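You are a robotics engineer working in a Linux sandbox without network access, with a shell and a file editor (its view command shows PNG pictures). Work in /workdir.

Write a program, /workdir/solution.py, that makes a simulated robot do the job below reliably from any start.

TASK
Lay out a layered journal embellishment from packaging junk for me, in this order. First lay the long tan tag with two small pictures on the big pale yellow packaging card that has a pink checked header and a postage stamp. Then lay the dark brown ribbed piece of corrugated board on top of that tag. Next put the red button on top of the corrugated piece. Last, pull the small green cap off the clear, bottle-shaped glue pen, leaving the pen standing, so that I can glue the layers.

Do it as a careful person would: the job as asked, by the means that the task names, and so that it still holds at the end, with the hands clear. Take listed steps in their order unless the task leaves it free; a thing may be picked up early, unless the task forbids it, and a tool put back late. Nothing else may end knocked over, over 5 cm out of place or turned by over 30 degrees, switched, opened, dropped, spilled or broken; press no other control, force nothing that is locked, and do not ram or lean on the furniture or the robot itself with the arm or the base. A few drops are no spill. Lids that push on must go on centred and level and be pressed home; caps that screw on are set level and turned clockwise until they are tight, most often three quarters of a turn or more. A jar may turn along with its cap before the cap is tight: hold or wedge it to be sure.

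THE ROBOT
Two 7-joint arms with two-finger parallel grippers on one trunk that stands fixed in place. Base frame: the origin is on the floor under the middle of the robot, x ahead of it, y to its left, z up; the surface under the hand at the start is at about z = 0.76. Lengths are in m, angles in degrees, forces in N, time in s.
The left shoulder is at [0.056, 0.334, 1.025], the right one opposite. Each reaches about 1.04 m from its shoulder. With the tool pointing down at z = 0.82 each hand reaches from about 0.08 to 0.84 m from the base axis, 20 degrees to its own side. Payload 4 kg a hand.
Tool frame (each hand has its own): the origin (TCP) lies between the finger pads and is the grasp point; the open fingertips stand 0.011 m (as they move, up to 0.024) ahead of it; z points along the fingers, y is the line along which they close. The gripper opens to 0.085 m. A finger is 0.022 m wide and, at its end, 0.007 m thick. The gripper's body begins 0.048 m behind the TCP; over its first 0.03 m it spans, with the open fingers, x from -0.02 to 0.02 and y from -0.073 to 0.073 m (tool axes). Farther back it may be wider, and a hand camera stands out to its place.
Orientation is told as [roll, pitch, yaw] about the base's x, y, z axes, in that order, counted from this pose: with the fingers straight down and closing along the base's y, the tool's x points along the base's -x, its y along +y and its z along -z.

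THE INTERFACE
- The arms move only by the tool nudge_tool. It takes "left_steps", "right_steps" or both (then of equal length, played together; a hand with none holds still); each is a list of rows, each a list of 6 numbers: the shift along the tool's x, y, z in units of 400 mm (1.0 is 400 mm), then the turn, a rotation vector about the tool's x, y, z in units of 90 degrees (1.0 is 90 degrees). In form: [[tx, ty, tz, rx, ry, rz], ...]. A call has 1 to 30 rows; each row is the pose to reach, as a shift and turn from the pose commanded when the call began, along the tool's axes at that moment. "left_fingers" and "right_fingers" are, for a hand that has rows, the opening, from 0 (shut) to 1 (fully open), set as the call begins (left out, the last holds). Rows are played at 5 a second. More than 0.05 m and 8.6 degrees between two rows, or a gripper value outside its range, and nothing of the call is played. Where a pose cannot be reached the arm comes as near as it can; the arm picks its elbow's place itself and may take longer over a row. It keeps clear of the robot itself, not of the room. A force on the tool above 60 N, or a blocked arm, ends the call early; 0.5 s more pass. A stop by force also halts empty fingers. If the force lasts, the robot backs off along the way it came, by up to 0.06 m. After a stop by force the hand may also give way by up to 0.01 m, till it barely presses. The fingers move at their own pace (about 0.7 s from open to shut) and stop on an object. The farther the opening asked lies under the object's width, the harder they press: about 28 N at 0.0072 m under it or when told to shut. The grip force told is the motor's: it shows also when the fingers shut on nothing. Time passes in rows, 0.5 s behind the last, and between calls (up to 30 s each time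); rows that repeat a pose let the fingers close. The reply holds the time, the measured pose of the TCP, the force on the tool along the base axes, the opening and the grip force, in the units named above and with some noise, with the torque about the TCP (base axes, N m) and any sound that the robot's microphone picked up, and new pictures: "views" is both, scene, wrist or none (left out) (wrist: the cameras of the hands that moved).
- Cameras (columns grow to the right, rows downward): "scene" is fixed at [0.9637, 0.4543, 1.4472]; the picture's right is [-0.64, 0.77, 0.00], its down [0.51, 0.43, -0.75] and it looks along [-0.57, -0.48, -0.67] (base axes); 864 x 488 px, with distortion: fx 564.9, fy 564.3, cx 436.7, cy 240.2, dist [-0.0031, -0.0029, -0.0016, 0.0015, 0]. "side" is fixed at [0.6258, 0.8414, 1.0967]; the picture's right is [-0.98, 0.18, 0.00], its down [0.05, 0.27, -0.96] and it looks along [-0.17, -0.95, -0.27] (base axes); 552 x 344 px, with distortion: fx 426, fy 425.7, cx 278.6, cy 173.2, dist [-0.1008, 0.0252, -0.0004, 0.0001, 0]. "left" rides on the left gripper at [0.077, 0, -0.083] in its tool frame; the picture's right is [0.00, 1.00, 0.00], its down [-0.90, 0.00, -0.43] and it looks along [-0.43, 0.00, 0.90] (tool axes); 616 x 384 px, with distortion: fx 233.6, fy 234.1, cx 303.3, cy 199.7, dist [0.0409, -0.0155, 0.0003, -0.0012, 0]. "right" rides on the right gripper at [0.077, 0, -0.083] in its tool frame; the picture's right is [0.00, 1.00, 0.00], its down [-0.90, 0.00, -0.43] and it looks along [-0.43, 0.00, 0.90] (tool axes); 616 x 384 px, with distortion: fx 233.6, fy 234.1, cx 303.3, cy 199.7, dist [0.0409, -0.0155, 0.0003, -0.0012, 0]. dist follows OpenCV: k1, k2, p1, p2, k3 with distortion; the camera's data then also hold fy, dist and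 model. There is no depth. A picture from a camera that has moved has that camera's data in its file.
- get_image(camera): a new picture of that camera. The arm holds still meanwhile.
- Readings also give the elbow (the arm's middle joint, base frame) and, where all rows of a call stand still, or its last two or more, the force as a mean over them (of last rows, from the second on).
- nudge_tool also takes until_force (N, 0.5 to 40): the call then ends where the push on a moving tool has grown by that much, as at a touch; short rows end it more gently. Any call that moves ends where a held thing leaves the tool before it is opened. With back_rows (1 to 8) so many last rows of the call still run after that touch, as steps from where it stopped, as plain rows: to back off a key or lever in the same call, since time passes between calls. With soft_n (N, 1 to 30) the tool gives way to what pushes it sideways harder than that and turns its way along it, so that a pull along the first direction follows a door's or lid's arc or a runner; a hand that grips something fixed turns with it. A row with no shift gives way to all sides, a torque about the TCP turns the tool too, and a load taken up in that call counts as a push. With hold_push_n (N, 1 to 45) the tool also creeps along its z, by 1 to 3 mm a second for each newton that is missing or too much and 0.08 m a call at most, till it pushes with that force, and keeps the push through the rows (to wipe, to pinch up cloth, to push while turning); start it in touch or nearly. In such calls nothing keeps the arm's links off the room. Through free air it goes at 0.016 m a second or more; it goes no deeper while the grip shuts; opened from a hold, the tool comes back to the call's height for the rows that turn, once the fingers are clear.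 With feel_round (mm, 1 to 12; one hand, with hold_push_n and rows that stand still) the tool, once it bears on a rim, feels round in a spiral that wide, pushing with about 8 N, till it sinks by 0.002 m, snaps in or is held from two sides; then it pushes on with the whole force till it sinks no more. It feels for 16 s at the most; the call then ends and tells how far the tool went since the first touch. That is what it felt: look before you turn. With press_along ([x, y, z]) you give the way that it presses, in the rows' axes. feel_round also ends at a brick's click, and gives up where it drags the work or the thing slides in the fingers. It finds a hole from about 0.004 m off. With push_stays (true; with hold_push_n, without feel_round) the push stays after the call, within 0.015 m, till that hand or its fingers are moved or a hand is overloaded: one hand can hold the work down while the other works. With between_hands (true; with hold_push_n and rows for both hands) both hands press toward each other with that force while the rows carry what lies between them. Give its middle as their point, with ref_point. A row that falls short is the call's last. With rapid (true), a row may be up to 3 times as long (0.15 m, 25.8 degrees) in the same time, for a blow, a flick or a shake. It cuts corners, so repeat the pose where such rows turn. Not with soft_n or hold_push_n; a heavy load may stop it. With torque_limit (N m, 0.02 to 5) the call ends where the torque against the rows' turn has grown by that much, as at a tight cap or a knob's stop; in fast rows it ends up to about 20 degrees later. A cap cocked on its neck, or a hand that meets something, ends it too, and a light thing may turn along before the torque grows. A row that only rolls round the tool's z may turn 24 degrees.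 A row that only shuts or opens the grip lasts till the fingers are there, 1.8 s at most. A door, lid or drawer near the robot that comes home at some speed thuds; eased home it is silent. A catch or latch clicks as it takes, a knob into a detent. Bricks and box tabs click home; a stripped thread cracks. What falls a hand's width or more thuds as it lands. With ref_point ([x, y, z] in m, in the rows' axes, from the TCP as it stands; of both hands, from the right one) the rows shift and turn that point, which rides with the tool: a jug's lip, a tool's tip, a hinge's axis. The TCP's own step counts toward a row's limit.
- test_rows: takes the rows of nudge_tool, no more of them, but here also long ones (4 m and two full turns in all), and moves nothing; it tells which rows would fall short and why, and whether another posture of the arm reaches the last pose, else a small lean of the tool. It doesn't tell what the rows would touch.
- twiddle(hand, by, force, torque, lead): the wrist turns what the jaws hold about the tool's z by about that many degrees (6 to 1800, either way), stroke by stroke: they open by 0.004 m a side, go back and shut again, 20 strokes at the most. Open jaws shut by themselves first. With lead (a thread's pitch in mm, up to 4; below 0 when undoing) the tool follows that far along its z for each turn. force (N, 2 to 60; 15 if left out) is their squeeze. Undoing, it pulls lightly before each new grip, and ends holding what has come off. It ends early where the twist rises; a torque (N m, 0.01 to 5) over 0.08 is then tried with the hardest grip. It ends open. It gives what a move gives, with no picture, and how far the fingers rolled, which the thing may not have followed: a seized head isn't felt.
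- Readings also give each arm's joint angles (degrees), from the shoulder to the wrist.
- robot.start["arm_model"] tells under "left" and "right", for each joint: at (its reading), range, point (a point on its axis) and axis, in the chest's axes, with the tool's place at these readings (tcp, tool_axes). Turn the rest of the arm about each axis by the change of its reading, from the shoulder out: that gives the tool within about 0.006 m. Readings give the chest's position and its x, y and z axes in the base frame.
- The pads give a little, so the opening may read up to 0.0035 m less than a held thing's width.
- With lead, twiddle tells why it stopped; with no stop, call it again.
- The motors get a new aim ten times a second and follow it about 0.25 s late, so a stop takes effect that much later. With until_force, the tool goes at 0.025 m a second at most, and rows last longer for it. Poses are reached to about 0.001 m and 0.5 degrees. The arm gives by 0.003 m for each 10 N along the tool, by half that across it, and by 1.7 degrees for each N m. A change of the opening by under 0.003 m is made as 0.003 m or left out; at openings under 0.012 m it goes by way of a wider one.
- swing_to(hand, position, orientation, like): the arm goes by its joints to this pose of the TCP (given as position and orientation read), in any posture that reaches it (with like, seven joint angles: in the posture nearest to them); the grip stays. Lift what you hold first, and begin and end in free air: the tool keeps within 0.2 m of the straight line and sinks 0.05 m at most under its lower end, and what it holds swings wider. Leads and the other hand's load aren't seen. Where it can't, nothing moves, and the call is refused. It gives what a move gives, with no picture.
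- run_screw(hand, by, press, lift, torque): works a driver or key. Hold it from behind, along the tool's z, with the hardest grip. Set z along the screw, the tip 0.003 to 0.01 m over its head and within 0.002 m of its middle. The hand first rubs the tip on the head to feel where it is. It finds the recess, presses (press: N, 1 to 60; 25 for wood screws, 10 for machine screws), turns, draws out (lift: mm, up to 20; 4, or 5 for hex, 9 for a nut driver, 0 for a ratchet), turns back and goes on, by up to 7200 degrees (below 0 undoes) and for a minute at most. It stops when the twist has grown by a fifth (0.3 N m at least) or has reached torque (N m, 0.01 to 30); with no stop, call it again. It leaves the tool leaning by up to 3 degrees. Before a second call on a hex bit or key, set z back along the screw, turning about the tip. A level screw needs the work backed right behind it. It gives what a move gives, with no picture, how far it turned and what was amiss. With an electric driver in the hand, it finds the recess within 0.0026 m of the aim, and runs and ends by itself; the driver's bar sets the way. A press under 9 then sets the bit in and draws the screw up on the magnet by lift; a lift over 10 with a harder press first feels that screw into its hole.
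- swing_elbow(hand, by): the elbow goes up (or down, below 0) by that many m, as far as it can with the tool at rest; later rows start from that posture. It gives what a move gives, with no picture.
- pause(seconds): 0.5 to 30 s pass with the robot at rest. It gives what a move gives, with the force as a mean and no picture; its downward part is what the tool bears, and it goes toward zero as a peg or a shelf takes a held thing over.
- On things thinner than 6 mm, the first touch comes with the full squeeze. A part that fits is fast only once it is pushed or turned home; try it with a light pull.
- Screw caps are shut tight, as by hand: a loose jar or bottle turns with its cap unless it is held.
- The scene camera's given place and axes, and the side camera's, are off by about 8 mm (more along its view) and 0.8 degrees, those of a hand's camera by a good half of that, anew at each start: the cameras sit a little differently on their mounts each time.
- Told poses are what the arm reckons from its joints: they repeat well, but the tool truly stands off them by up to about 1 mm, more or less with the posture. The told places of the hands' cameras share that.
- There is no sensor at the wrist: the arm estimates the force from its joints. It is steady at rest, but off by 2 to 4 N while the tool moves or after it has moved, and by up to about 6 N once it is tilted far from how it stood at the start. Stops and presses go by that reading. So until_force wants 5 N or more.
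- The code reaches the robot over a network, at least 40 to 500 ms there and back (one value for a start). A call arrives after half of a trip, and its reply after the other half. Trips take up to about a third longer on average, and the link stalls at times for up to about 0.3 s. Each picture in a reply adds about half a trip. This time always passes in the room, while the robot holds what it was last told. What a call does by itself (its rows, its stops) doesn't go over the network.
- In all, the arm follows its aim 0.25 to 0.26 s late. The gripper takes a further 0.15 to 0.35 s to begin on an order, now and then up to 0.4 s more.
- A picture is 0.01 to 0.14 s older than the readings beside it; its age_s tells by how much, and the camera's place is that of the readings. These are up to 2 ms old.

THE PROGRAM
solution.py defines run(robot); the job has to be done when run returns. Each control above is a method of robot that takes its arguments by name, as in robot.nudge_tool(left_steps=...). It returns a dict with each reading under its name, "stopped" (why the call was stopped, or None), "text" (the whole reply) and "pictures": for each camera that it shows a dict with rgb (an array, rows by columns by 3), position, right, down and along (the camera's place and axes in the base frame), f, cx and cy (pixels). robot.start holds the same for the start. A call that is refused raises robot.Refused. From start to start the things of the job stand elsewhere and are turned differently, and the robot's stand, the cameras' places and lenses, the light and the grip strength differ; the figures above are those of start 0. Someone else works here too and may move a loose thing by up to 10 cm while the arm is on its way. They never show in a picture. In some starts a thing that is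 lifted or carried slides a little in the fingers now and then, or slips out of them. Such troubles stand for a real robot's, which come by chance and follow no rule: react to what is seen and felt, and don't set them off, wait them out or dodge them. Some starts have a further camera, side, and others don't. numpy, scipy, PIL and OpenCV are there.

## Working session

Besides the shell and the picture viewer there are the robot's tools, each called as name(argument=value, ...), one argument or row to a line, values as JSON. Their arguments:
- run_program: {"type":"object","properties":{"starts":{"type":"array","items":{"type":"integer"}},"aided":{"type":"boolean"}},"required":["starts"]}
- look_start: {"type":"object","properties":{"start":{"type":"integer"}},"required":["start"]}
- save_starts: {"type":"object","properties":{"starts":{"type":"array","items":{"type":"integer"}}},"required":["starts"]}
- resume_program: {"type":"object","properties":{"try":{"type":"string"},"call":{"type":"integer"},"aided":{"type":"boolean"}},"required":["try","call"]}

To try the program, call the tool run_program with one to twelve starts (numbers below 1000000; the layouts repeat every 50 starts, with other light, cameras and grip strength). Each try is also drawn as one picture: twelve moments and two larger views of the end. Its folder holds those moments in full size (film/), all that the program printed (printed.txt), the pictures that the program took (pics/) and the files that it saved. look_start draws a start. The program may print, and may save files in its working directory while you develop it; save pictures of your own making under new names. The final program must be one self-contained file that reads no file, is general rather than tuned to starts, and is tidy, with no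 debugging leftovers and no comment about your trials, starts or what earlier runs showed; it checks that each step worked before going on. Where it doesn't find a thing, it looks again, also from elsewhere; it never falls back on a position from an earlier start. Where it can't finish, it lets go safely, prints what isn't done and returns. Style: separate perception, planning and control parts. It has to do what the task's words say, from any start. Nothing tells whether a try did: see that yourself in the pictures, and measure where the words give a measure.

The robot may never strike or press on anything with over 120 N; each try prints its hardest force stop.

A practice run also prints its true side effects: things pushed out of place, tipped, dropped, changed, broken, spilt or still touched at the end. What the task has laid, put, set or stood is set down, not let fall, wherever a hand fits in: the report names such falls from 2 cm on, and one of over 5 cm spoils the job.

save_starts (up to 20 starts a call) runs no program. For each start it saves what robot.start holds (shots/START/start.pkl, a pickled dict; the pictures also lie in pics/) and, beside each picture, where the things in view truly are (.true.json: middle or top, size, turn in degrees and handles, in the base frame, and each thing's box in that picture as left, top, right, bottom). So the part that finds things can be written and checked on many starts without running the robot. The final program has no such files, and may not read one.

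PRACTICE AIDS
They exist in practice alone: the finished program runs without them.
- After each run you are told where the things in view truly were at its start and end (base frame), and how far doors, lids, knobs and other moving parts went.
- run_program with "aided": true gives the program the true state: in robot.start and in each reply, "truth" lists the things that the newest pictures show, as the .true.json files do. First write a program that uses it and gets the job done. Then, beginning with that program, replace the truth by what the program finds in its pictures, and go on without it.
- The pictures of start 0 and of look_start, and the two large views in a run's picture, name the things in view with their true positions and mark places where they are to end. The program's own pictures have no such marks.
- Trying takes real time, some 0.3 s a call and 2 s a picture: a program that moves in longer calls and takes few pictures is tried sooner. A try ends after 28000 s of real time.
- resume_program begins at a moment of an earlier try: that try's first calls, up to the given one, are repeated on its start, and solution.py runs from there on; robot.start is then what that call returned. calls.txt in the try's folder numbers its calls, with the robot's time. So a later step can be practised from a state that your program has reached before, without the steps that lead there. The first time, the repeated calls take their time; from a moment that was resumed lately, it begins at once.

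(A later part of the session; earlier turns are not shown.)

run_program(
  starts=[11,12,13,14,15,16,17,18,19,20],
  aided=true,
)

```text
start 11: the program ran to its end; ended at 397 s after 184 calls; force stops 0; side effects: none; picture: runs/028_start11/film.png
truly, at the start (base frame, m): finished kraft tag middle [0.49, -0.142, 0.761], turned -45.0 degrees; cream hang card with a checked header middle [0.677, 0.145, 0.762], turned -85.0 degrees; piece of inked corrugated board middle [0.402, 0.162, 0.761], turned -133.0 degrees; red button middle [0.42, 0.255, 0.761], turned 147.0 degrees; glue pen middle [0.736, 0.032, 0.818], turned -116.0 degrees; blue button middle [0.465, 0.27, 0.761], turned -90.0 degrees; blue side tab of the game carton middle [0.667, 0.269, 0.772], turned to -0.0 degrees (shut -5.0, open 150.0); barcode flap of the game carton middle [0.639, 0.352, 0.772], turned to -0.0 degrees (shut -5.0, open 150.0); plain white card middle [0.703, 0.157, 0.76], turned -97.0 degrees; cap of the glue pen middle [0.735, 0.031, 0.871], turned -116.0 degrees; windmill postage stamp middle [0.753, 0.177, 0.763], turned -86.0 degrees; long white offcut middle [0.674, 0.436, 0.76], turned -89.0 degrees; strip of white gauze middle [0.595, -0.28, 0.761], its own corners [[0.573, -0.21, 0.761], [0.581, -0.355, 0.76], [0.617, -0.353, 0.76], [0.607, -0.206, 0.762]], 96% lying open; plum-headed sticker card sealed in its sleeve middle [0.774, 0.177, 0.761], turned -132.0 degrees; flattened game carton middle [0.775, 0.338, 0.77], turned -90.0 degrees; rose-gold stapler middle [0.679, -0.061, 0.774], turned 13.0 degrees
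truly, at the end (base frame, m): finished kraft tag middle [0.686, 0.13, 0.763], turned -8.0 degrees; cream hang card with a checked header middle [0.678, 0.145, 0.762], turned -84.0 degrees; piece of inked corrugated board middle [0.684, 0.135, 0.764], turned -87.0 degrees; red button middle [0.68, 0.129, 0.767], turned 158.0 degrees; glue pen middle [0.732, 0.031, 0.818], turned -108.0 degrees; short white slip of paper middle [0.55, -0.45, 0.76], its own corners [[0.541, -0.439, 0.76], [0.557, -0.461, 0.76], [0.562, -0.458, 0.76], [0.562, -0.458, 0.76]], 100% lying open; blue button middle [0.465, 0.27, 0.761], turned -90.0 degrees; barcode flap of the game carton middle [0.639, 0.352, 0.771], turned to -0.4 degrees (shut -5.0, open 150.0); strip of white gauze middle [0.595, -0.28, 0.761], its own corners [[0.573, -0.21, 0.761], [0.581, -0.355, 0.76], [0.617, -0.353, 0.76], [0.607, -0.206, 0.762]], 96% lying open; long white offcut middle [0.674, 0.436, 0.76], turned -89.0 degrees; blank manila tag middle [0.66, 0.55, 0.76], turned -84.0 degrees; blue side tab of the game carton middle [0.667, 0.269, 0.771], turned to -0.2 degrees (shut -5.0, open 150.0); punch lever middle [0.755, -0.37, 0.81], turned to -0.0 degrees (shut 0.0, open 22.0); one-hole punch middle [0.74, -0.37, 0.78], turned -90.0 degrees
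truly, parts that move: blue side tab of the game carton turns from -5 (shut) to 150 (open) degrees: -0 at the start, -0.2 to -0 on the way, -0.2 at the end; barcode flap of the game carton turns from -5 (shut) to 150 (open) degrees: -0 at the start, -0.4 to -0 on the way, -0.4 at the end; punch lever turns from 0 (shut) to 22 (open) degrees: -0 at the start, -0 to -0 on the way, -0 at the end; staple magazine turns from 0 (shut) to 4 (open) degrees: -0 at the start, -0 to -0 on the way, -0 at the end; stapler arm turns from 0 (shut) to 7 (open) degrees: -0 at the start, -0 to -0 on the way, -0 at the end
Done: looking over the table.
Done: laying the tag on the card.
Done: laying the corrugated piece on the tag.
Trouble: the left hand fell short: stopped in row 4 (left hand): the held thing left the tool; the commanded pose is now the measured one.
Done: putting the red button on the piece.
Done: pulling the cap off the glue pen.
Done: setting the cap down.
Done: checking the layers and clearing the hands.

start 12: the program ran to its end; ended at 346 s after 178 calls; force stops 0; side effects: none; picture: runs/028_start12/film.png
truly, at the start (base frame, m): finished kraft tag middle [0.437, -0.211, 0.761], turned -158.0 degrees; cream hang card with a checked header middle [0.727, 0.095, 0.762], turned -85.0 degrees; piece of inked corrugated board middle [0.487, 0.063, 0.761], turned -51.0 degrees; red button middle [0.528, 0.183, 0.761], turned -91.0 degrees; glue pen middle [0.786, -0.018, 0.818], turned -116.0 degrees; blue button middle [0.515, 0.22, 0.761], turned -90.0 degrees; barcode flap of the game carton middle [0.689, 0.302, 0.772], turned to -0.0 degrees (shut -5.0, open 150.0); blue side tab of the game carton middle [0.717, 0.219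, 0.772], turned to -0.0 degrees (shut -5.0, open 150.0); long white offcut middle [0.724, 0.386, 0.76], turned -89.0 degrees; plain white card middle [0.753, 0.107, 0.76], turned -97.0 degrees; cap of the glue pen middle [0.785, -0.019, 0.871], turned -116.0 degrees; strip of white gauze middle [0.645, -0.33, 0.761], its own corners [[0.623, -0.26, 0.761], [0.631, -0.405, 0.76], [0.667, -0.403, 0.76], [0.657, -0.256, 0.762]], 96% lying open; windmill postage stamp middle [0.803, 0.127, 0.763], turned -86.0 degrees; flattened game carton middle [0.825, 0.288, 0.77], turned -90.0 degrees; blank manila tag middle [0.71, 0.5, 0.76], turned -84.0 degrees; rose-gold stapler middle [0.729, -0.111, 0.774], turned 13.0 degrees
truly, at the end (base frame, m): finished kraft tag middle [0.718, 0.092, 0.763], turned 8.0 degrees; cream hang card with a checked header middle [0.728, 0.096, 0.762], turned -85.0 degrees; piece of inked corrugated board middle [0.714, 0.099, 0.764], turned -69.0 degrees; red button middle [0.712, 0.091, 0.767], turned -14.0 degrees; glue pen middle [0.787, -0.019, 0.818], turned -114.0 degrees; short white slip of paper middle [0.6, -0.5, 0.76], its own corners [[0.591, -0.489, 0.76], [0.607, -0.511, 0.76], [0.612, -0.508, 0.76], [0.612, -0.508, 0.76]], 100% lying open; blue button middle [0.515, 0.22, 0.761], turned -90.0 degrees; strip of white gauze middle [0.645, -0.33, 0.761], its own corners [[0.623, -0.26, 0.761], [0.631, -0.405, 0.76], [0.667, -0.403, 0.76], [0.657, -0.256, 0.762]], 96% lying open; barcode flap of the game carton middle [0.689, 0.302, 0.771], turned to -0.4 degrees (shut -5.0, open 150.0); blank manila tag middle [0.71, 0.5, 0.76], turned -84.0 degrees; long white offcut middle [0.724, 0.386, 0.76], turned -89.0 degrees; punch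 lever middle [0.805, -0.42, 0.81], turned to -0.0 degrees (shut 0.0, open 22.0); blue side tab of the game carton middle [0.717, 0.219, 0.771], turned to -0.2 degrees (shut -5.0, open 150.0)
truly, parts that move: barcode flap of the game carton turns from -5 (shut) to 150 (open) degrees: -0 at the start, -0.4 to -0 on the way, -0.4 at the end; blue side tab of the game carton turns from -5 (shut) to 150 (open) degrees: -0 at the start, -0.2 to -0 on the way, -0.2 at the end; punch lever turns from 0 (shut) to 22 (open) degrees: -0 at the start, -0 to -0 on the way, -0 at the end; staple magazine turns from 0 (shut) to 4 (open) degrees: -0 at the start, -0 to -0 on the way, -0 at the end; stapler arm turns from 0 (shut) to 7 (open) degrees: -0 at the start, -0 to -0 on the way, -0 at the end
Done: looking over the table.
Done: laying the tag on the card.
Done: laying the corrugated piece on the tag.
Done: putting the red button on the piece.
Done: pulling the cap off the glue pen.
Done: setting the cap down.
Done: checking the layers and clearing the hands.

start 13: the program ran to its end; ended at 358 s after 176 calls; force stops 0; side effects: none; picture: runs/028_start13/film.png
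truly, at the start (base frame, m): finished kraft tag middle [0.417, -0.234, 0.761], turned 137.0 degrees; cream hang card with a checked header middle [0.727, 0.195, 0.762], turned -85.0 degrees; piece of inked corrugated board middle [0.437, 0.143, 0.761], turned 150.0 degrees; red button middle [0.411, -0.04, 0.761], turned 143.0 degrees; glue pen middle [0.786, 0.082, 0.818], turned -116.0 degrees; blue button middle [0.515, 0.32, 0.761], turned -90.0 degrees; cap of the glue pen middle [0.785, 0.081, 0.871], turned -116.0 degrees; blue side tab of the game carton middle [0.717, 0.319, 0.772], turned to -0.0 degrees (shut -5.0, open 150.0); strip of white gauze middle [0.645, -0.23, 0.761], its own corners [[0.623, -0.16, 0.761], [0.631, -0.305, 0.76], [0.667, -0.303, 0.76], [0.657, -0.156, 0.762]], 96% lying open; plain white card middle [0.753, 0.207, 0.76], turned -97.0 degrees; barcode flap of the game carton middle [0.689, 0.402, 0.772], turned to -0.0 degrees (shut -5.0, open 150.0); stapler arm middle [0.73, 0.022, 0.774], turned to -0.0 degrees (shut 0.0, open 7.0); staple magazine middle [0.727, 0.0, 0.774], turned to -0.0 degrees (shut 0.0, open 4.0); windmill postage stamp middle [0.803, 0.227, 0.763], turned -86.0 degrees; rose-gold stapler middle [0.729, -0.011, 0.774], turned 13.0 degrees; aged tan card middle [0.789, 0.085, 0.761], turned -135.0 degrees
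truly, at the end (base frame, m): finished kraft tag middle [0.715, 0.196, 0.763], turned -173.0 degrees; cream hang card with a checked header middle [0.728, 0.195, 0.762], turned -85.0 degrees; piece of inked corrugated board middle [0.717, 0.19, 0.764], turned 108.0 degrees; red button middle [0.72, 0.197, 0.767], turned -178.0 degrees; glue pen middle [0.786, 0.081, 0.818], turned -114.0 degrees; blue button middle [0.515, 0.32, 0.761], turned -90.0 degrees; short white slip of paper middle [0.6, -0.4, 0.76], its own corners [[0.591, -0.389, 0.76], [0.607, -0.411, 0.76], [0.612, -0.408, 0.76], [0.612, -0.408, 0.76]], 100% lying open; barcode flap of the game carton middle [0.689, 0.402, 0.771], turned to -0.7 degrees (shut -5.0, open 150.0); strip of white gauze middle [0.645, -0.23, 0.761], its own corners [[0.623, -0.16, 0.761], [0.631, -0.305, 0.76], [0.667, -0.303, 0.76], [0.657, -0.156, 0.762]], 96% lying open; long white offcut middle [0.724, 0.486, 0.76], turned -89.0 degrees; blue side tab of the game carton middle [0.717, 0.319, 0.771], turned to -0.3 degrees (shut -5.0, open 150.0); blank manila tag middle [0.71, 0.6, 0.76], turned -84.0 degrees
truly, parts that move: blue side tab of the game carton turns from -5 (shut) to 150 (open) degrees: -0 at the start, -0.3 to -0 on the way, -0.3 at the end; barcode flap of the game carton turns from -5 (shut) to 150 (open) degrees: -0 at the start, -0.7 to -0 on the way, -0.7 at the end; stapler arm turns from 0 (shut) to 7 (open) degrees: -0 at the start, -0 to -0 on the way, -0 at the end; staple magazine turns from 0 (shut) to 4 (open) degrees: -0 at the start, -0 to -0 on the way, -0 at the end; punch lever turns from 0 (shut) to 22 (open) degrees: -0 at the start, -0 to -0 on the way, -0 at the end
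Done: looking over the table.
Done: laying the tag on the card.
Done: laying the corrugated piece on the tag.
Trouble: the red button is no longer where it was.
Done: putting the red button on the piece.
Done: pulling the cap off the glue pen.
Trouble: the right hand did not get down: stopped in row 5 (right hand): the held thing left the tool; the commanded pose is now the measured one.
Done: setting the cap down.
Done: checking the layers and clearing the hands.

start 14: the program ran to its end; ended at 387 s after 181 calls; force stops 0; side effects: none; picture: runs/028_start14/film.png
truly, at the start (base frame, m): finished kraft tag middle [0.499, -0.245, 0.761], turned -110.0 degrees; cream hang card with a checked header middle [0.727, 0.145, 0.762], turned -85.0 degrees; piece of inked corrugated board middle [0.551, 0.111, 0.761], turned -100.0 degrees; red button middle [0.375, 0.031, 0.761], turned -109.0 degrees; glue pen middle [0.786, 0.032, 0.818], turned -116.0 degrees; blue button middle [0.515, 0.27, 0.761], turned -90.0 degrees; strip of white gauze middle [0.645, -0.28, 0.761], its own corners [[0.623, -0.21, 0.761], [0.631, -0.355, 0.76], [0.667, -0.353, 0.76], [0.657, -0.206, 0.762]], 96% lying open; blue side tab of the game carton middle [0.717, 0.269, 0.772], turned to -0.0 degrees (shut -5.0, open 150.0); cap of the glue pen middle [0.785, 0.031, 0.871], turned -116.0 degrees; barcode flap of the game carton middle [0.689, 0.352, 0.772], turned to -0.0 degrees (shut -5.0, open 150.0); plain white card middle [0.753, 0.157, 0.76], turned -97.0 degrees; short white slip of paper middle [0.6, -0.45, 0.76], its own corners [[0.591, -0.439, 0.76], [0.607, -0.461, 0.76], [0.612, -0.458, 0.76], [0.612, -0.458, 0.76]], 100% lying open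; windmill postage stamp middle [0.803, 0.177, 0.763], turned -86.0 degrees; stapler arm middle [0.73, -0.028, 0.774], turned to -0.0 degrees (shut 0.0, open 7.0); strip of peeled liner middle [0.75, -0.18, 0.76], turned -90.0 degrees; rose-gold stapler middle [0.729, -0.061, 0.774], turned 13.0 degrees
truly, at the end (base frame, m): finished kraft tag middle [0.718, 0.14, 0.763], turned 6.0 degrees; cream hang card with a checked header middle [0.729, 0.142, 0.762], turned -86.0 degrees; piece of inked corrugated board middle [0.715, 0.142, 0.764], turned -70.0 degrees; red button middle [0.715, 0.137, 0.767], turned -65.0 degrees; glue pen middle [0.787, 0.031, 0.817], turned -115.0 degrees; short white slip of paper middle [0.6, -0.45, 0.76], its own corners [[0.591, -0.439, 0.76], [0.607, -0.461, 0.76], [0.612, -0.458, 0.76], [0.612, -0.458, 0.76]], 100% lying open; blue button middle [0.515, 0.27, 0.761], turned -90.0 degrees; strip of white gauze middle [0.645, -0.28, 0.761], its own corners [[0.623, -0.21, 0.761], [0.631, -0.355, 0.76], [0.667, -0.353, 0.76], [0.657, -0.206, 0.762]], 96% lying open; barcode flap of the game carton middle [0.689, 0.352, 0.771], turned to -0.7 degrees (shut -5.0, open 150.0); long white offcut middle [0.724, 0.436, 0.76], turned -89.0 degrees; blank manila tag middle [0.71, 0.55, 0.76], turned -84.0 degrees; blue side tab of the game carton middle [0.716, 0.269, 0.771], turned to -0.3 degrees (shut -5.0, open 150.0)
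truly, parts that move: blue side tab of the game carton turns from -5 (shut) to 150 (open) degrees: -0 at the start, -0.3 to -0 on the way, -0.3 at the end; barcode flap of the game carton turns from -5 (shut) to 150 (open) degrees: -0 at the start, -0.7 to -0 on the way, -0.7 at the end; stapler arm turns from 0 (shut) to 7 (open) degrees: -0 at the start, -0 to -0 on the way, -0 at the end; staple magazine turns from 0 (shut) to 4 (open) degrees: -0 at the start, -0 to -0 on the way, -0 at the end; punch lever turns from 0 (shut) to 22 (open) degrees: -0 at the start, -0 to -0 on the way, -0 at the end
Done: looking over the table.
Done: laying the tag on the card.
Done: laying the corrugated piece on the tag.
Trouble: the red button is no longer where it was.
Done: putting the red button on the piece.
Done: pulling the cap off the glue pen.
Done: setting the cap down.
Done: checking the layers and clearing the hands.

start 15: the program ran to its end; ended at 371 s after 162 calls; force stops 0; side effects: none; picture: runs/028_start15/film.png
truly, at the start (base frame, m): finished kraft tag middle [0.527, -0.122, 0.761], turned -127.0 degrees; cream hang card with a checked header middle [0.777, 0.095, 0.762], turned -85.0 degrees; piece of inked corrugated board middle [0.499, 0.102, 0.761], turned 125.0 degrees; red button middle [0.643, -0.022, 0.761], turned 133.0 degrees; glue pen middle [0.836, -0.018, 0.818], turned -116.0 degrees; blue button middle [0.565, 0.22, 0.761], turned -90.0 degrees; strip of white gauze middle [0.695, -0.33, 0.761], its own corners [[0.673, -0.26, 0.761], [0.681, -0.405, 0.76], [0.717, -0.403, 0.76], [0.707, -0.257, 0.762]], 96% lying open; barcode flap of the game carton middle [0.739, 0.302, 0.772], turned to -0.0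 degrees (shut -5.0, open 150.0); blue side tab of the game carton middle [0.767, 0.219, 0.772], turned to -0.0 degrees (shut -5.0, open 150.0); rose-gold stapler middle [0.779, -0.111, 0.774], turned 13.0 degrees; staple magazine middle [0.777, -0.1, 0.774], turned to -0.0 degrees (shut 0.0, open 4.0); stapler arm middle [0.78, -0.078, 0.774], turned to -0.0 degrees (shut 0.0, open 7.0); strip of peeled liner middle [0.8, -0.23, 0.76], turned -90.0 degrees; plain white card middle [0.803, 0.107, 0.76], turned -97.0 degrees; cap of the glue pen middle [0.835, -0.019, 0.871], turned -116.0 degrees; long white offcut middle [0.774, 0.386, 0.76], turned -89.0 degrees
truly, at the end (base frame, m): finished kraft tag middle [0.767, 0.084, 0.763], turned 8.0 degrees; cream hang card with a checked header middle [0.779, 0.093, 0.762], turned -84.0 degrees; piece of inked corrugated board middle [0.76, 0.074, 0.764], turned 109.0 degrees; red button middle [0.643, -0.022, 0.761], turned 133.0 degrees; glue pen middle [0.837, -0.02, 0.818], turned -117.0 degrees; short white slip of paper middle [0.65, -0.5, 0.76], its own corners [[0.641, -0.489, 0.76], [0.657, -0.511, 0.76], [0.662, -0.508, 0.76], [0.662, -0.508, 0.76]], 100% lying open; blue button middle [0.565, 0.22, 0.761], turned -90.0 degrees; strip of white gauze middle [0.695, -0.33, 0.761], its own corners [[0.673, -0.26, 0.761], [0.681, -0.405, 0.76], [0.717, -0.403, 0.76], [0.707, -0.257, 0.762]], 96% lying open; barcode flap of the game carton middle [0.739, 0.302, 0.771], turned to -0.9 degrees (shut -5.0, open 150.0); blank manila tag middle [0.76, 0.5, 0.76], turned -84.0 degrees; long white offcut middle [0.774, 0.386, 0.76], turned -89.0 degrees
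truly, parts that move: barcode flap of the game carton turns from -5 (shut) to 150 (open) degrees: -0 at the start, -0.9 to -0 on the way, -0.9 at the end; blue side tab of the game carton turns from -5 (shut) to 150 (open) degrees: -0 at the start, -0.4 to -0 on the way, -0.4 at the end; staple magazine turns from 0 (shut) to 4 (open) degrees: -0 at the start, -0 to -0 on the way, -0 at the end; stapler arm turns from 0 (shut) to 7 (open) degrees: -0 at the start, -0 to -0 on the way, -0 at the end; punch lever turns from 0 (shut) to 22 (open) degrees: -0 at the start, -0 to -0 on the way, -0 at the end
Done: looking over the table.
Done: laying the tag on the card.
Trouble: the left hand was stopped: stopped in row 6 (left hand): the held thing left the tool; the commanded pose is now the measured one.
Trouble: something is under the fingers.
Trouble: the fingers did not get hold of the corrugated piece.
Trouble: the fingers did not get hold of the corrugated piece.
Trouble: something is under the fingers.
Stopped: something is under the fingers. Not done: laying the corrugated piece on the tag; putting the red button on the piece; pulling the cap off the glue pen; setting the cap down; checking the layers and clearing the hands.

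start 16: the program ran to its end; ended at 420 s after 177 calls; force stops 0; side effects: none; picture: runs/028_start16/film.png
truly, at the start (base frame, m): finished kraft tag middle [0.477, -0.128, 0.761], turned 85.0 degrees; cream hang card with a checked header middle [0.727, 0.095, 0.762], turned -85.0 degrees; piece of inked corrugated board middle [0.413, 0.231, 0.761], turned 10.0 degrees; red button middle [0.395, -0.122, 0.761], turned -89.0 degrees; glue pen middle [0.786, -0.018, 0.818], turned -116.0 degrees; blue button middle [0.515, 0.22, 0.761], turned -90.0 degrees; barcode flap of the game carton middle [0.689, 0.302, 0.772], turned to -0.0 degrees (shut -5.0, open 150.0); blue side tab of the game carton middle [0.716, 0.219, 0.772], turned to -0.0 degrees (shut -5.0, open 150.0); plain white card middle [0.753, 0.108, 0.76], turned -97.0 degrees; long white offcut middle [0.724, 0.386, 0.76], turned -89.0 degrees; cap of the glue pen middle [0.785, -0.019, 0.871], turned -116.0 degrees; strip of white gauze middle [0.645, -0.33, 0.761], its own corners [[0.623, -0.26, 0.761], [0.631, -0.405, 0.76], [0.667, -0.402, 0.76], [0.657, -0.256, 0.762]], 96% lying open; windmill postage stamp middle [0.803, 0.127, 0.763], turned -86.0 degrees; rose-gold stapler middle [0.729, -0.111, 0.774], turned 13.0 degrees; staple magazine middle [0.727, -0.1, 0.774], turned to -0.0 degrees (shut 0.0, open 4.0); flattened game carton middle [0.824, 0.288, 0.77], turned -90.0 degrees
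truly, at the end (base frame, m): finished kraft tag middle [0.715, 0.093, 0.762], turned -174.0 degrees; cream hang card with a checked header middle [0.728, 0.096, 0.762], turned -85.0 degrees; piece of inked corrugated board middle [0.713, 0.085, 0.764], turned 108.0 degrees; red button middle [0.713, 0.089, 0.767], turned -30.0 degrees; glue pen middle [0.786, -0.019, 0.818], turned -116.0 degrees; short white slip of paper middle [0.6, -0.5, 0.76], its own corners [[0.591, -0.489, 0.76], [0.608, -0.511, 0.76], [0.612, -0.508, 0.76], [0.612, -0.508, 0.76]], 100% lying open; blue button middle [0.515, 0.22, 0.761], turned -90.0 degrees; strip of white gauze middle [0.645, -0.33, 0.761], its own corners [[0.623, -0.26, 0.761], [0.631, -0.405, 0.76], [0.667, -0.402, 0.76], [0.657, -0.256, 0.762]], 96% lying open; barcode flap of the game carton middle [0.689, 0.302, 0.771], turned to -0.7 degrees (shut -5.0, open 150.0); blank manila tag middle [0.71, 0.5, 0.76], turned -84.0 degrees; long white offcut middle [0.724, 0.386, 0.76], turned -89.0 degrees; punch lever middle [0.805, -0.42, 0.81], turned to -0.0 degrees (shut 0.0, open 22.0); blue side tab of the game carton middle [0.717, 0.219, 0.771], turned to -0.3 degrees (shut -5.0, open 150.0)
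truly, parts that move: barcode flap of the game carton turns from -5 (shut) to 150 (open) degrees: -0 at the start, -0.7 to -0 on the way, -0.7 at the end; blue side tab of the game carton turns from -5 (shut) to 150 (open) degrees: -0 at the start, -0.3 to -0 on the way, -0.3 at the end; staple magazine turns from 0 (shut) to 4 (open) degrees: -0 at the start, -0 to -0 on the way, -0 at the end; punch lever turns from 0 (shut) to 22 (open) degrees: -0 at the start, -0 to -0 on the way, -0 at the end; stapler arm turns from 0 (shut) to 7 (open) degrees: -0 at the start, -0 to -0 on the way, -0 at the end
Done: looking over the table.
Done: laying the tag on the card.
Done: laying the corrugated piece on the tag.
Done: putting the red button on the piece.
Done: pulling the cap off the glue pen.
Done: setting the cap down.
Done: checking the layers and clearing the hands.

start 17: the program ran to its end; ended at 540 s after 254 calls; force stops 0; side effects: none; picture: runs/028_start17/film.png
truly, at the start (base frame, m): finished kraft tag middle [0.389, -0.351, 0.761], turned -75.0 degrees; cream hang card with a checked header middle [0.727, 0.145, 0.762], turned -85.0 degrees; piece of inked corrugated board middle [0.583, -0.066, 0.761], turned -11.0 degrees; red button middle [0.401, 0.172, 0.761], turned 39.0 degrees; glue pen middle [0.786, 0.032, 0.818], turned -116.0 degrees; blue button middle [0.515, 0.27, 0.761], turned -90.0 degrees; cap of the glue pen middle [0.785, 0.031, 0.871], turned -116.0 degrees; blue side tab of the game carton middle [0.717, 0.269, 0.772], turned to -0.0 degrees (shut -5.0, open 150.0); plain white card middle [0.753, 0.157, 0.76], turned -97.0 degrees; barcode flap of the game carton middle [0.689, 0.352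, 0.772], turned to -0.0 degrees (shut -5.0, open 150.0); strip of white gauze middle [0.645, -0.28, 0.761], its own corners [[0.623, -0.21, 0.761], [0.631, -0.355, 0.76], [0.667, -0.353, 0.76], [0.657, -0.206, 0.762]], 96% lying open; stapler arm middle [0.73, -0.028, 0.774], turned to -0.0 degrees (shut 0.0, open 7.0); staple magazine middle [0.727, -0.05, 0.774], turned to -0.0 degrees (shut 0.0, open 4.0); windmill postage stamp middle [0.803, 0.177, 0.763], turned -86.0 degrees; aged tan card middle [0.789, 0.035, 0.761], turned -135.0 degrees; rose-gold stapler middle [0.729, -0.061, 0.774], turned 13.0 degrees
truly, at the end (base frame, m): finished kraft tag middle [0.717, 0.143, 0.763], turned 6.0 degrees; cream hang card with a checked header middle [0.728, 0.145, 0.762], turned -85.0 degrees; piece of inked corrugated board middle [0.709, 0.138, 0.764], turned 108.0 degrees; red button middle [0.711, 0.144, 0.767], turned 79.0 degrees; glue pen middle [0.784, 0.031, 0.818], turned -114.0 degrees; short white slip of paper middle [0.6, -0.45, 0.76], its own corners [[0.591, -0.439, 0.76], [0.607, -0.461, 0.76], [0.612, -0.458, 0.76], [0.612, -0.458, 0.76]], 100% lying open; blue button middle [0.515, 0.27, 0.761], turned -90.0 degrees; strip of white gauze middle [0.645, -0.28, 0.761], its own corners [[0.623, -0.21, 0.761], [0.631, -0.355, 0.76], [0.667, -0.353, 0.76], [0.657, -0.206, 0.762]], 96% lying open; barcode flap of the game carton middle [0.689, 0.352, 0.771], turned to -0.7 degrees (shut -5.0, open 150.0); long white offcut middle [0.724, 0.436, 0.76], turned -89.0 degrees; blank manila tag middle [0.71, 0.55, 0.76], turned -84.0 degrees; blue side tab of the game carton middle [0.717, 0.269, 0.771], turned to -0.3 degrees (shut -5.0, open 150.0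)
truly, parts that move: blue side tab of the game carton turns from -5 (shut) to 150 (open) degrees: -0 at the start, -0.3 to -0 on the way, -0.3 at the end; barcode flap of the game carton turns from -5 (shut) to 150 (open) degrees: -0 at the start, -0.7 to -0 on the way, -0.7 at the end; stapler arm turns from 0 (shut) to 7 (open) degrees: -0 at the start, -0 to -0 on the way, -0 at the end; staple magazine turns from 0 (shut) to 4 (open) degrees: -0 at the start, -0 to -0 on the way, -0 at the end; punch lever turns from 0 (shut) to 22 (open) degrees: -0 at the start, -0 to -0 on the way, -0 at the end
Done: looking over the table.
Done: laying the tag on the card.
Trouble: the left hand fell short: stopped in row 12 (left hand): the held thing left the tool; the commanded pose is now the measured one.
Done: laying the corrugated piece on the tag.
Done: putting the red button on the piece.
Done: pulling the cap off the glue pen.
Done: setting the cap down.
Done: checking the layers and clearing the hands.

start 18: the program ran to its end; ended at 650 s after 277 calls; force stops 0; side effects: none; picture: runs/028_start18/film.png
truly, at the start (base frame, m): finished kraft tag middle [0.416, -0.12, 0.761], turned 29.0 degrees; cream hang card with a checked header middle [0.727, 0.095, 0.762], turned -85.0 degrees; piece of inked corrugated board middle [0.443, 0.061, 0.761], turned 43.0 degrees; red button middle [0.432, -0.203, 0.761], turned 163.0 degrees; glue pen middle [0.786, -0.018, 0.818], turned -116.0 degrees; blue button middle [0.515, 0.22, 0.761], turned -90.0 degrees; strip of white gauze middle [0.645, -0.33, 0.761], its own corners [[0.623, -0.26, 0.761], [0.631, -0.405, 0.76], [0.667, -0.403, 0.76], [0.657, -0.256, 0.762]], 96%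 lying open; blue side tab of the game carton middle [0.717, 0.219, 0.772], turned to -0.0 degrees (shut -5.0, open 150.0); barcode flap of the game carton middle [0.689, 0.302, 0.772], turned to -0.0 degrees (shut -5.0, open 150.0); rose-gold stapler middle [0.729, -0.111, 0.774], turned 13.0 degrees; cap of the glue pen middle [0.785, -0.019, 0.871], turned -116.0 degrees; staple magazine middle [0.727, -0.1, 0.774], turned to -0.0 degrees (shut 0.0, open 4.0); stapler arm middle [0.73, -0.078, 0.774], turned to -0.0 degrees (shut 0.0, open 7.0)
truly, at the end (base frame, m): finished kraft tag middle [0.716, 0.095, 0.763], turned 8.0 degrees; cream hang card with a checked header middle [0.728, 0.095, 0.762], turned -85.0 degrees; piece of inked corrugated board middle [0.707, 0.09, 0.764], turned 109.0 degrees; red button middle [0.707, 0.097, 0.767], turned -154.0 degrees; glue pen middle [0.786, -0.02, 0.818], turned -113.0 degrees; short white slip of paper middle [0.6, -0.5, 0.76], its own corners [[0.591, -0.489, 0.76], [0.607, -0.511, 0.76], [0.612, -0.508, 0.76], [0.612, -0.508, 0.76]], 100% lying open; blue button middle [0.515, 0.22, 0.761], turned -90.0 degrees; barcode flap of the game carton middle [0.689, 0.302, 0.771], turned to -0.5 degrees (shut -5.0, open 150.0); blank manila tag middle [0.71, 0.5, 0.76], turned -84.0 degrees; long white offcut middle [0.724, 0.386, 0.76], turned -89.0 degrees; punch lever middle [0.805, -0.42, 0.81], turned to -0.0 degrees (shut 0.0, open 22.0); blue side tab of the game carton middle [0.717, 0.219, 0.771], turned to -0.2 degrees (shut -5.0, open 150.0)
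truly, parts that move: blue side tab of the game carton turns from -5 (shut) to 150 (open) degrees: -0 at the start, -0.2 to -0 on the way, -0.2 at the end; barcode flap of the game carton turns from -5 (shut) to 150 (open) degrees: -0 at the start, -0.5 to -0 on the way, -0.5 at the end; staple magazine turns from 0 (shut) to 4 (open) degrees: -0 at the start, -0 to -0 on the way, -0 at the end; stapler arm turns from 0 (shut) to 7 (open) degrees: -0 at the start, -0 to -0 on the way, -0 at the end; punch lever turns from 0 (shut) to 22 (open) degrees: -0 at the start, -0 to -0 on the way, -0 at the end
Done: looking over the table.
Done: laying the tag on the card.
Done: laying the corrugated piece on the tag.
Done: putting the red button on the piece.
Done: pulling the cap off the glue pen.
Done: setting the cap down.
Done: checking the layers and clearing the hands.

start 19: the program ran to its end; ended at 403 s after 189 calls; force stops 0; side effects: none; picture: runs/028_start19/film.png
truly, at the start (base frame, m): finished kraft tag middle [0.532, -0.283, 0.761], turned 75.0 degrees; cream hang card with a checked header middle [0.777, 0.145, 0.762], turned -85.0 degrees; piece of inked corrugated board middle [0.433, 0.27, 0.761], turned 6.0 degrees; red button middle [0.442, 0.012, 0.761], turned -82.0 degrees; glue pen middle [0.836, 0.032, 0.818], turned -116.0 degrees; strip of white gauze middle [0.695, -0.28, 0.761], its own corners [[0.673, -0.21, 0.761], [0.681, -0.355, 0.76], [0.717, -0.353, 0.76], [0.707, -0.207, 0.762]], 96% lying open; rose-gold stapler middle [0.779, -0.061, 0.774], turned 13.0 degrees; staple magazine middle [0.777, -0.05, 0.774], turned to -0.0 degrees (shut 0.0, open 4.0); stapler arm middle [0.78, -0.028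, 0.774], turned to -0.0 degrees (shut 0.0, open 7.0); strip of peeled liner middle [0.8, -0.18, 0.76], turned -90.0 degrees; blue button middle [0.565, 0.27, 0.761], turned -90.0 degrees; cap of the glue pen middle [0.835, 0.031, 0.871], turned -116.0 degrees; short white slip of paper middle [0.65, -0.45, 0.76], its own corners [[0.641, -0.439, 0.76], [0.657, -0.461, 0.76], [0.662, -0.458, 0.76], [0.662, -0.458, 0.76]], 100% lying open; brown kraft card middle [0.81, -0.039, 0.76], turned -56.0 degrees; pale yellow card middle [0.872, -0.128, 0.76], turned -96.0 degrees
truly, at the end (base frame, m): finished kraft tag middle [0.761, 0.148, 0.762], turned -173.0 degrees; cream hang card with a checked header middle [0.777, 0.145, 0.762], turned -85.0 degrees; piece of inked corrugated board middle [0.763, 0.146, 0.764], turned 110.0 degrees; red button middle [0.765, 0.151, 0.767], turned -33.0 degrees; glue pen middle [0.836, 0.031, 0.818], turned -115.0 degrees; blue button middle [0.565, 0.27, 0.761], turned -90.0 degrees; short white slip of paper middle [0.65, -0.45, 0.76], its own corners [[0.641, -0.439, 0.76], [0.657, -0.461, 0.76], [0.662, -0.458, 0.76], [0.662, -0.458, 0.76]], 100% lying open; strip of white gauze middle [0.695, -0.28, 0.761], its own corners [[0.673, -0.21, 0.761], [0.681, -0.355, 0.76], [0.717, -0.353, 0.76], [0.707, -0.207, 0.762]], 96% lying open; barcode flap of the game carton middle [0.739, 0.352, 0.771], turned to -0.7 degrees (shut -5.0, open 150.0); long white offcut middle [0.774, 0.436, 0.76], turned -89.0 degrees; blank manila tag middle [0.76, 0.55, 0.76], turned -84.0 degrees
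truly, parts that move: staple magazine turns from 0 (shut) to 4 (open) degrees: -0 at the start, -0 to -0 on the way, -0 at the end; stapler arm turns from 0 (shut) to 7 (open) degrees: -0 at the start, -0 to -0 on the way, -0 at the end; barcode flap of the game carton turns from -5 (shut) to 150 (open) degrees: -0 at the start, -0.7 to -0 on the way, -0.7 at the end; punch lever turns from 0 (shut) to 22 (open) degrees: -0 at the start, -0 to -0 on the way, -0 at the end; blue side tab of the game carton turns from -5 (shut) to 150 (open) degrees: -0 at the start, -0.3 to -0 on the way, -0.3 at the end
Done: looking over the table.
Done: laying the tag on the card.
Done: laying the corrugated piece on the tag.
Trouble: the left hand fell short: stopped in row 5 (left hand): the held thing left the tool; the commanded pose is now the measured one.
Done: putting the red button on the piece.
Done: pulling the cap off the glue pen.
Done: setting the cap down.
Done: checking the layers and clearing the hands.

start 20: the program ran to its end; ended at 361 s after 176 calls; force stops 0; side effects: none; picture: runs/028_start20/film.png
truly, at the start (base frame, m): finished kraft tag middle [0.434, -0.294, 0.761], turned 52.0 degrees; cream hang card with a checked header middle [0.727, 0.145, 0.762], turned -85.0 degrees; piece of inked corrugated board middle [0.403, -0.012, 0.761], turned -179.0 degrees; red button middle [0.595, 0.167, 0.761], turned 177.0 degrees; glue pen middle [0.786, 0.032, 0.818], turned -116.0 degrees; blue button middle [0.515, 0.27, 0.761], turned -90.0 degrees; strip of white gauze middle [0.645, -0.28, 0.761], its own corners [[0.623, -0.21, 0.761], [0.631, -0.355, 0.76], [0.667, -0.353, 0.76], [0.657, -0.206, 0.762]], 96%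 lying open; blue side tab of the game carton middle [0.717, 0.269, 0.772], turned to -0.0 degrees (shut -5.0, open 150.0); cap of the glue pen middle [0.785, 0.031, 0.871], turned -116.0 degrees; barcode flap of the game carton middle [0.689, 0.352, 0.772], turned to -0.0 degrees (shut -5.0, open 150.0); plain white card middle [0.753, 0.157, 0.76], turned -97.0 degrees; short white slip of paper middle [0.6, -0.45, 0.76], its own corners [[0.591, -0.439, 0.76], [0.607, -0.461, 0.76], [0.612, -0.458, 0.76], [0.612, -0.458, 0.76]], 100% lying open; windmill postage stamp middle [0.803, 0.177, 0.763], turned -86.0 degrees; stapler arm middle [0.73, -0.028, 0.774], turned to -0.0 degrees (shut 0.0, open 7.0); strip of peeled liner middle [0.75, -0.18, 0.76], turned -90.0 degrees; staple magazine middle [0.727, -0.05, 0.774], turned to -0.0 degrees (shut 0.0, open 4.0)
truly, at the end (base frame, m): finished kraft tag middle [0.719, 0.143, 0.763], turned 8.0 degrees; cream hang card with a checked header middle [0.729, 0.146, 0.762], turned -86.0 degrees; piece of inked corrugated board middle [0.714, 0.15, 0.764], turned -70.0 degrees; red button middle [0.712, 0.144, 0.767], turned -179.0 degrees; glue pen middle [0.787, 0.031, 0.818], turned -115.0 degrees; short white slip of paper middle [0.6, -0.45, 0.76], its own corners [[0.591, -0.439, 0.76], [0.607, -0.461, 0.76], [0.612, -0.458, 0.76], [0.612, -0.458, 0.76]], 100% lying open; blue button middle [0.515, 0.27, 0.761], turned -90.0 degrees; strip of white gauze middle [0.645, -0.28, 0.761], its own corners [[0.623, -0.21, 0.761], [0.631, -0.355, 0.76], [0.667, -0.353, 0.76], [0.657, -0.206, 0.762]], 96% lying open; barcode flap of the game carton middle [0.689, 0.352, 0.771], turned to -0.6 degrees (shut -5.0, open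 150.0); long white offcut middle [0.724, 0.436, 0.76], turned -89.0 degrees; blank manila tag middle [0.71, 0.55, 0.76], turned -84.0 degrees; blue side tab of the game carton middle [0.717, 0.269, 0.771], turned to -0.3 degrees (shut -5.0, open 150.0)
truly, parts that move: blue side tab of the game carton turns from -5 (shut) to 150 (open) degrees: -0 at the start, -0.3 to -0 on the way, -0.3 at the end; barcode flap of the game carton turns from -5 (shut) to 150 (open) degrees: -0 at the start, -0.6 to -0 on the way, -0.6 at the end; stapler arm turns from 0 (shut) to 7 (open) degrees: -0 at the start, -0 to -0 on the way, -0 at the end; staple magazine turns from 0 (shut) to 4 (open) degrees: -0 at the start, -0 to -0 on the way, -0 at the end; punch lever turns from 0 (shut) to 22 (open) degrees: -0 at the start, -0 to -0 on the way, -0 at the end
Done: looking over the table.
Done: laying the tag on the card.
Done: laying the corrugated piece on the tag.
Done: putting the red button on the piece.
Done: pulling the cap off the glue pen.
Done: setting the cap down.
Done: checking the layers and clearing the hands.
```

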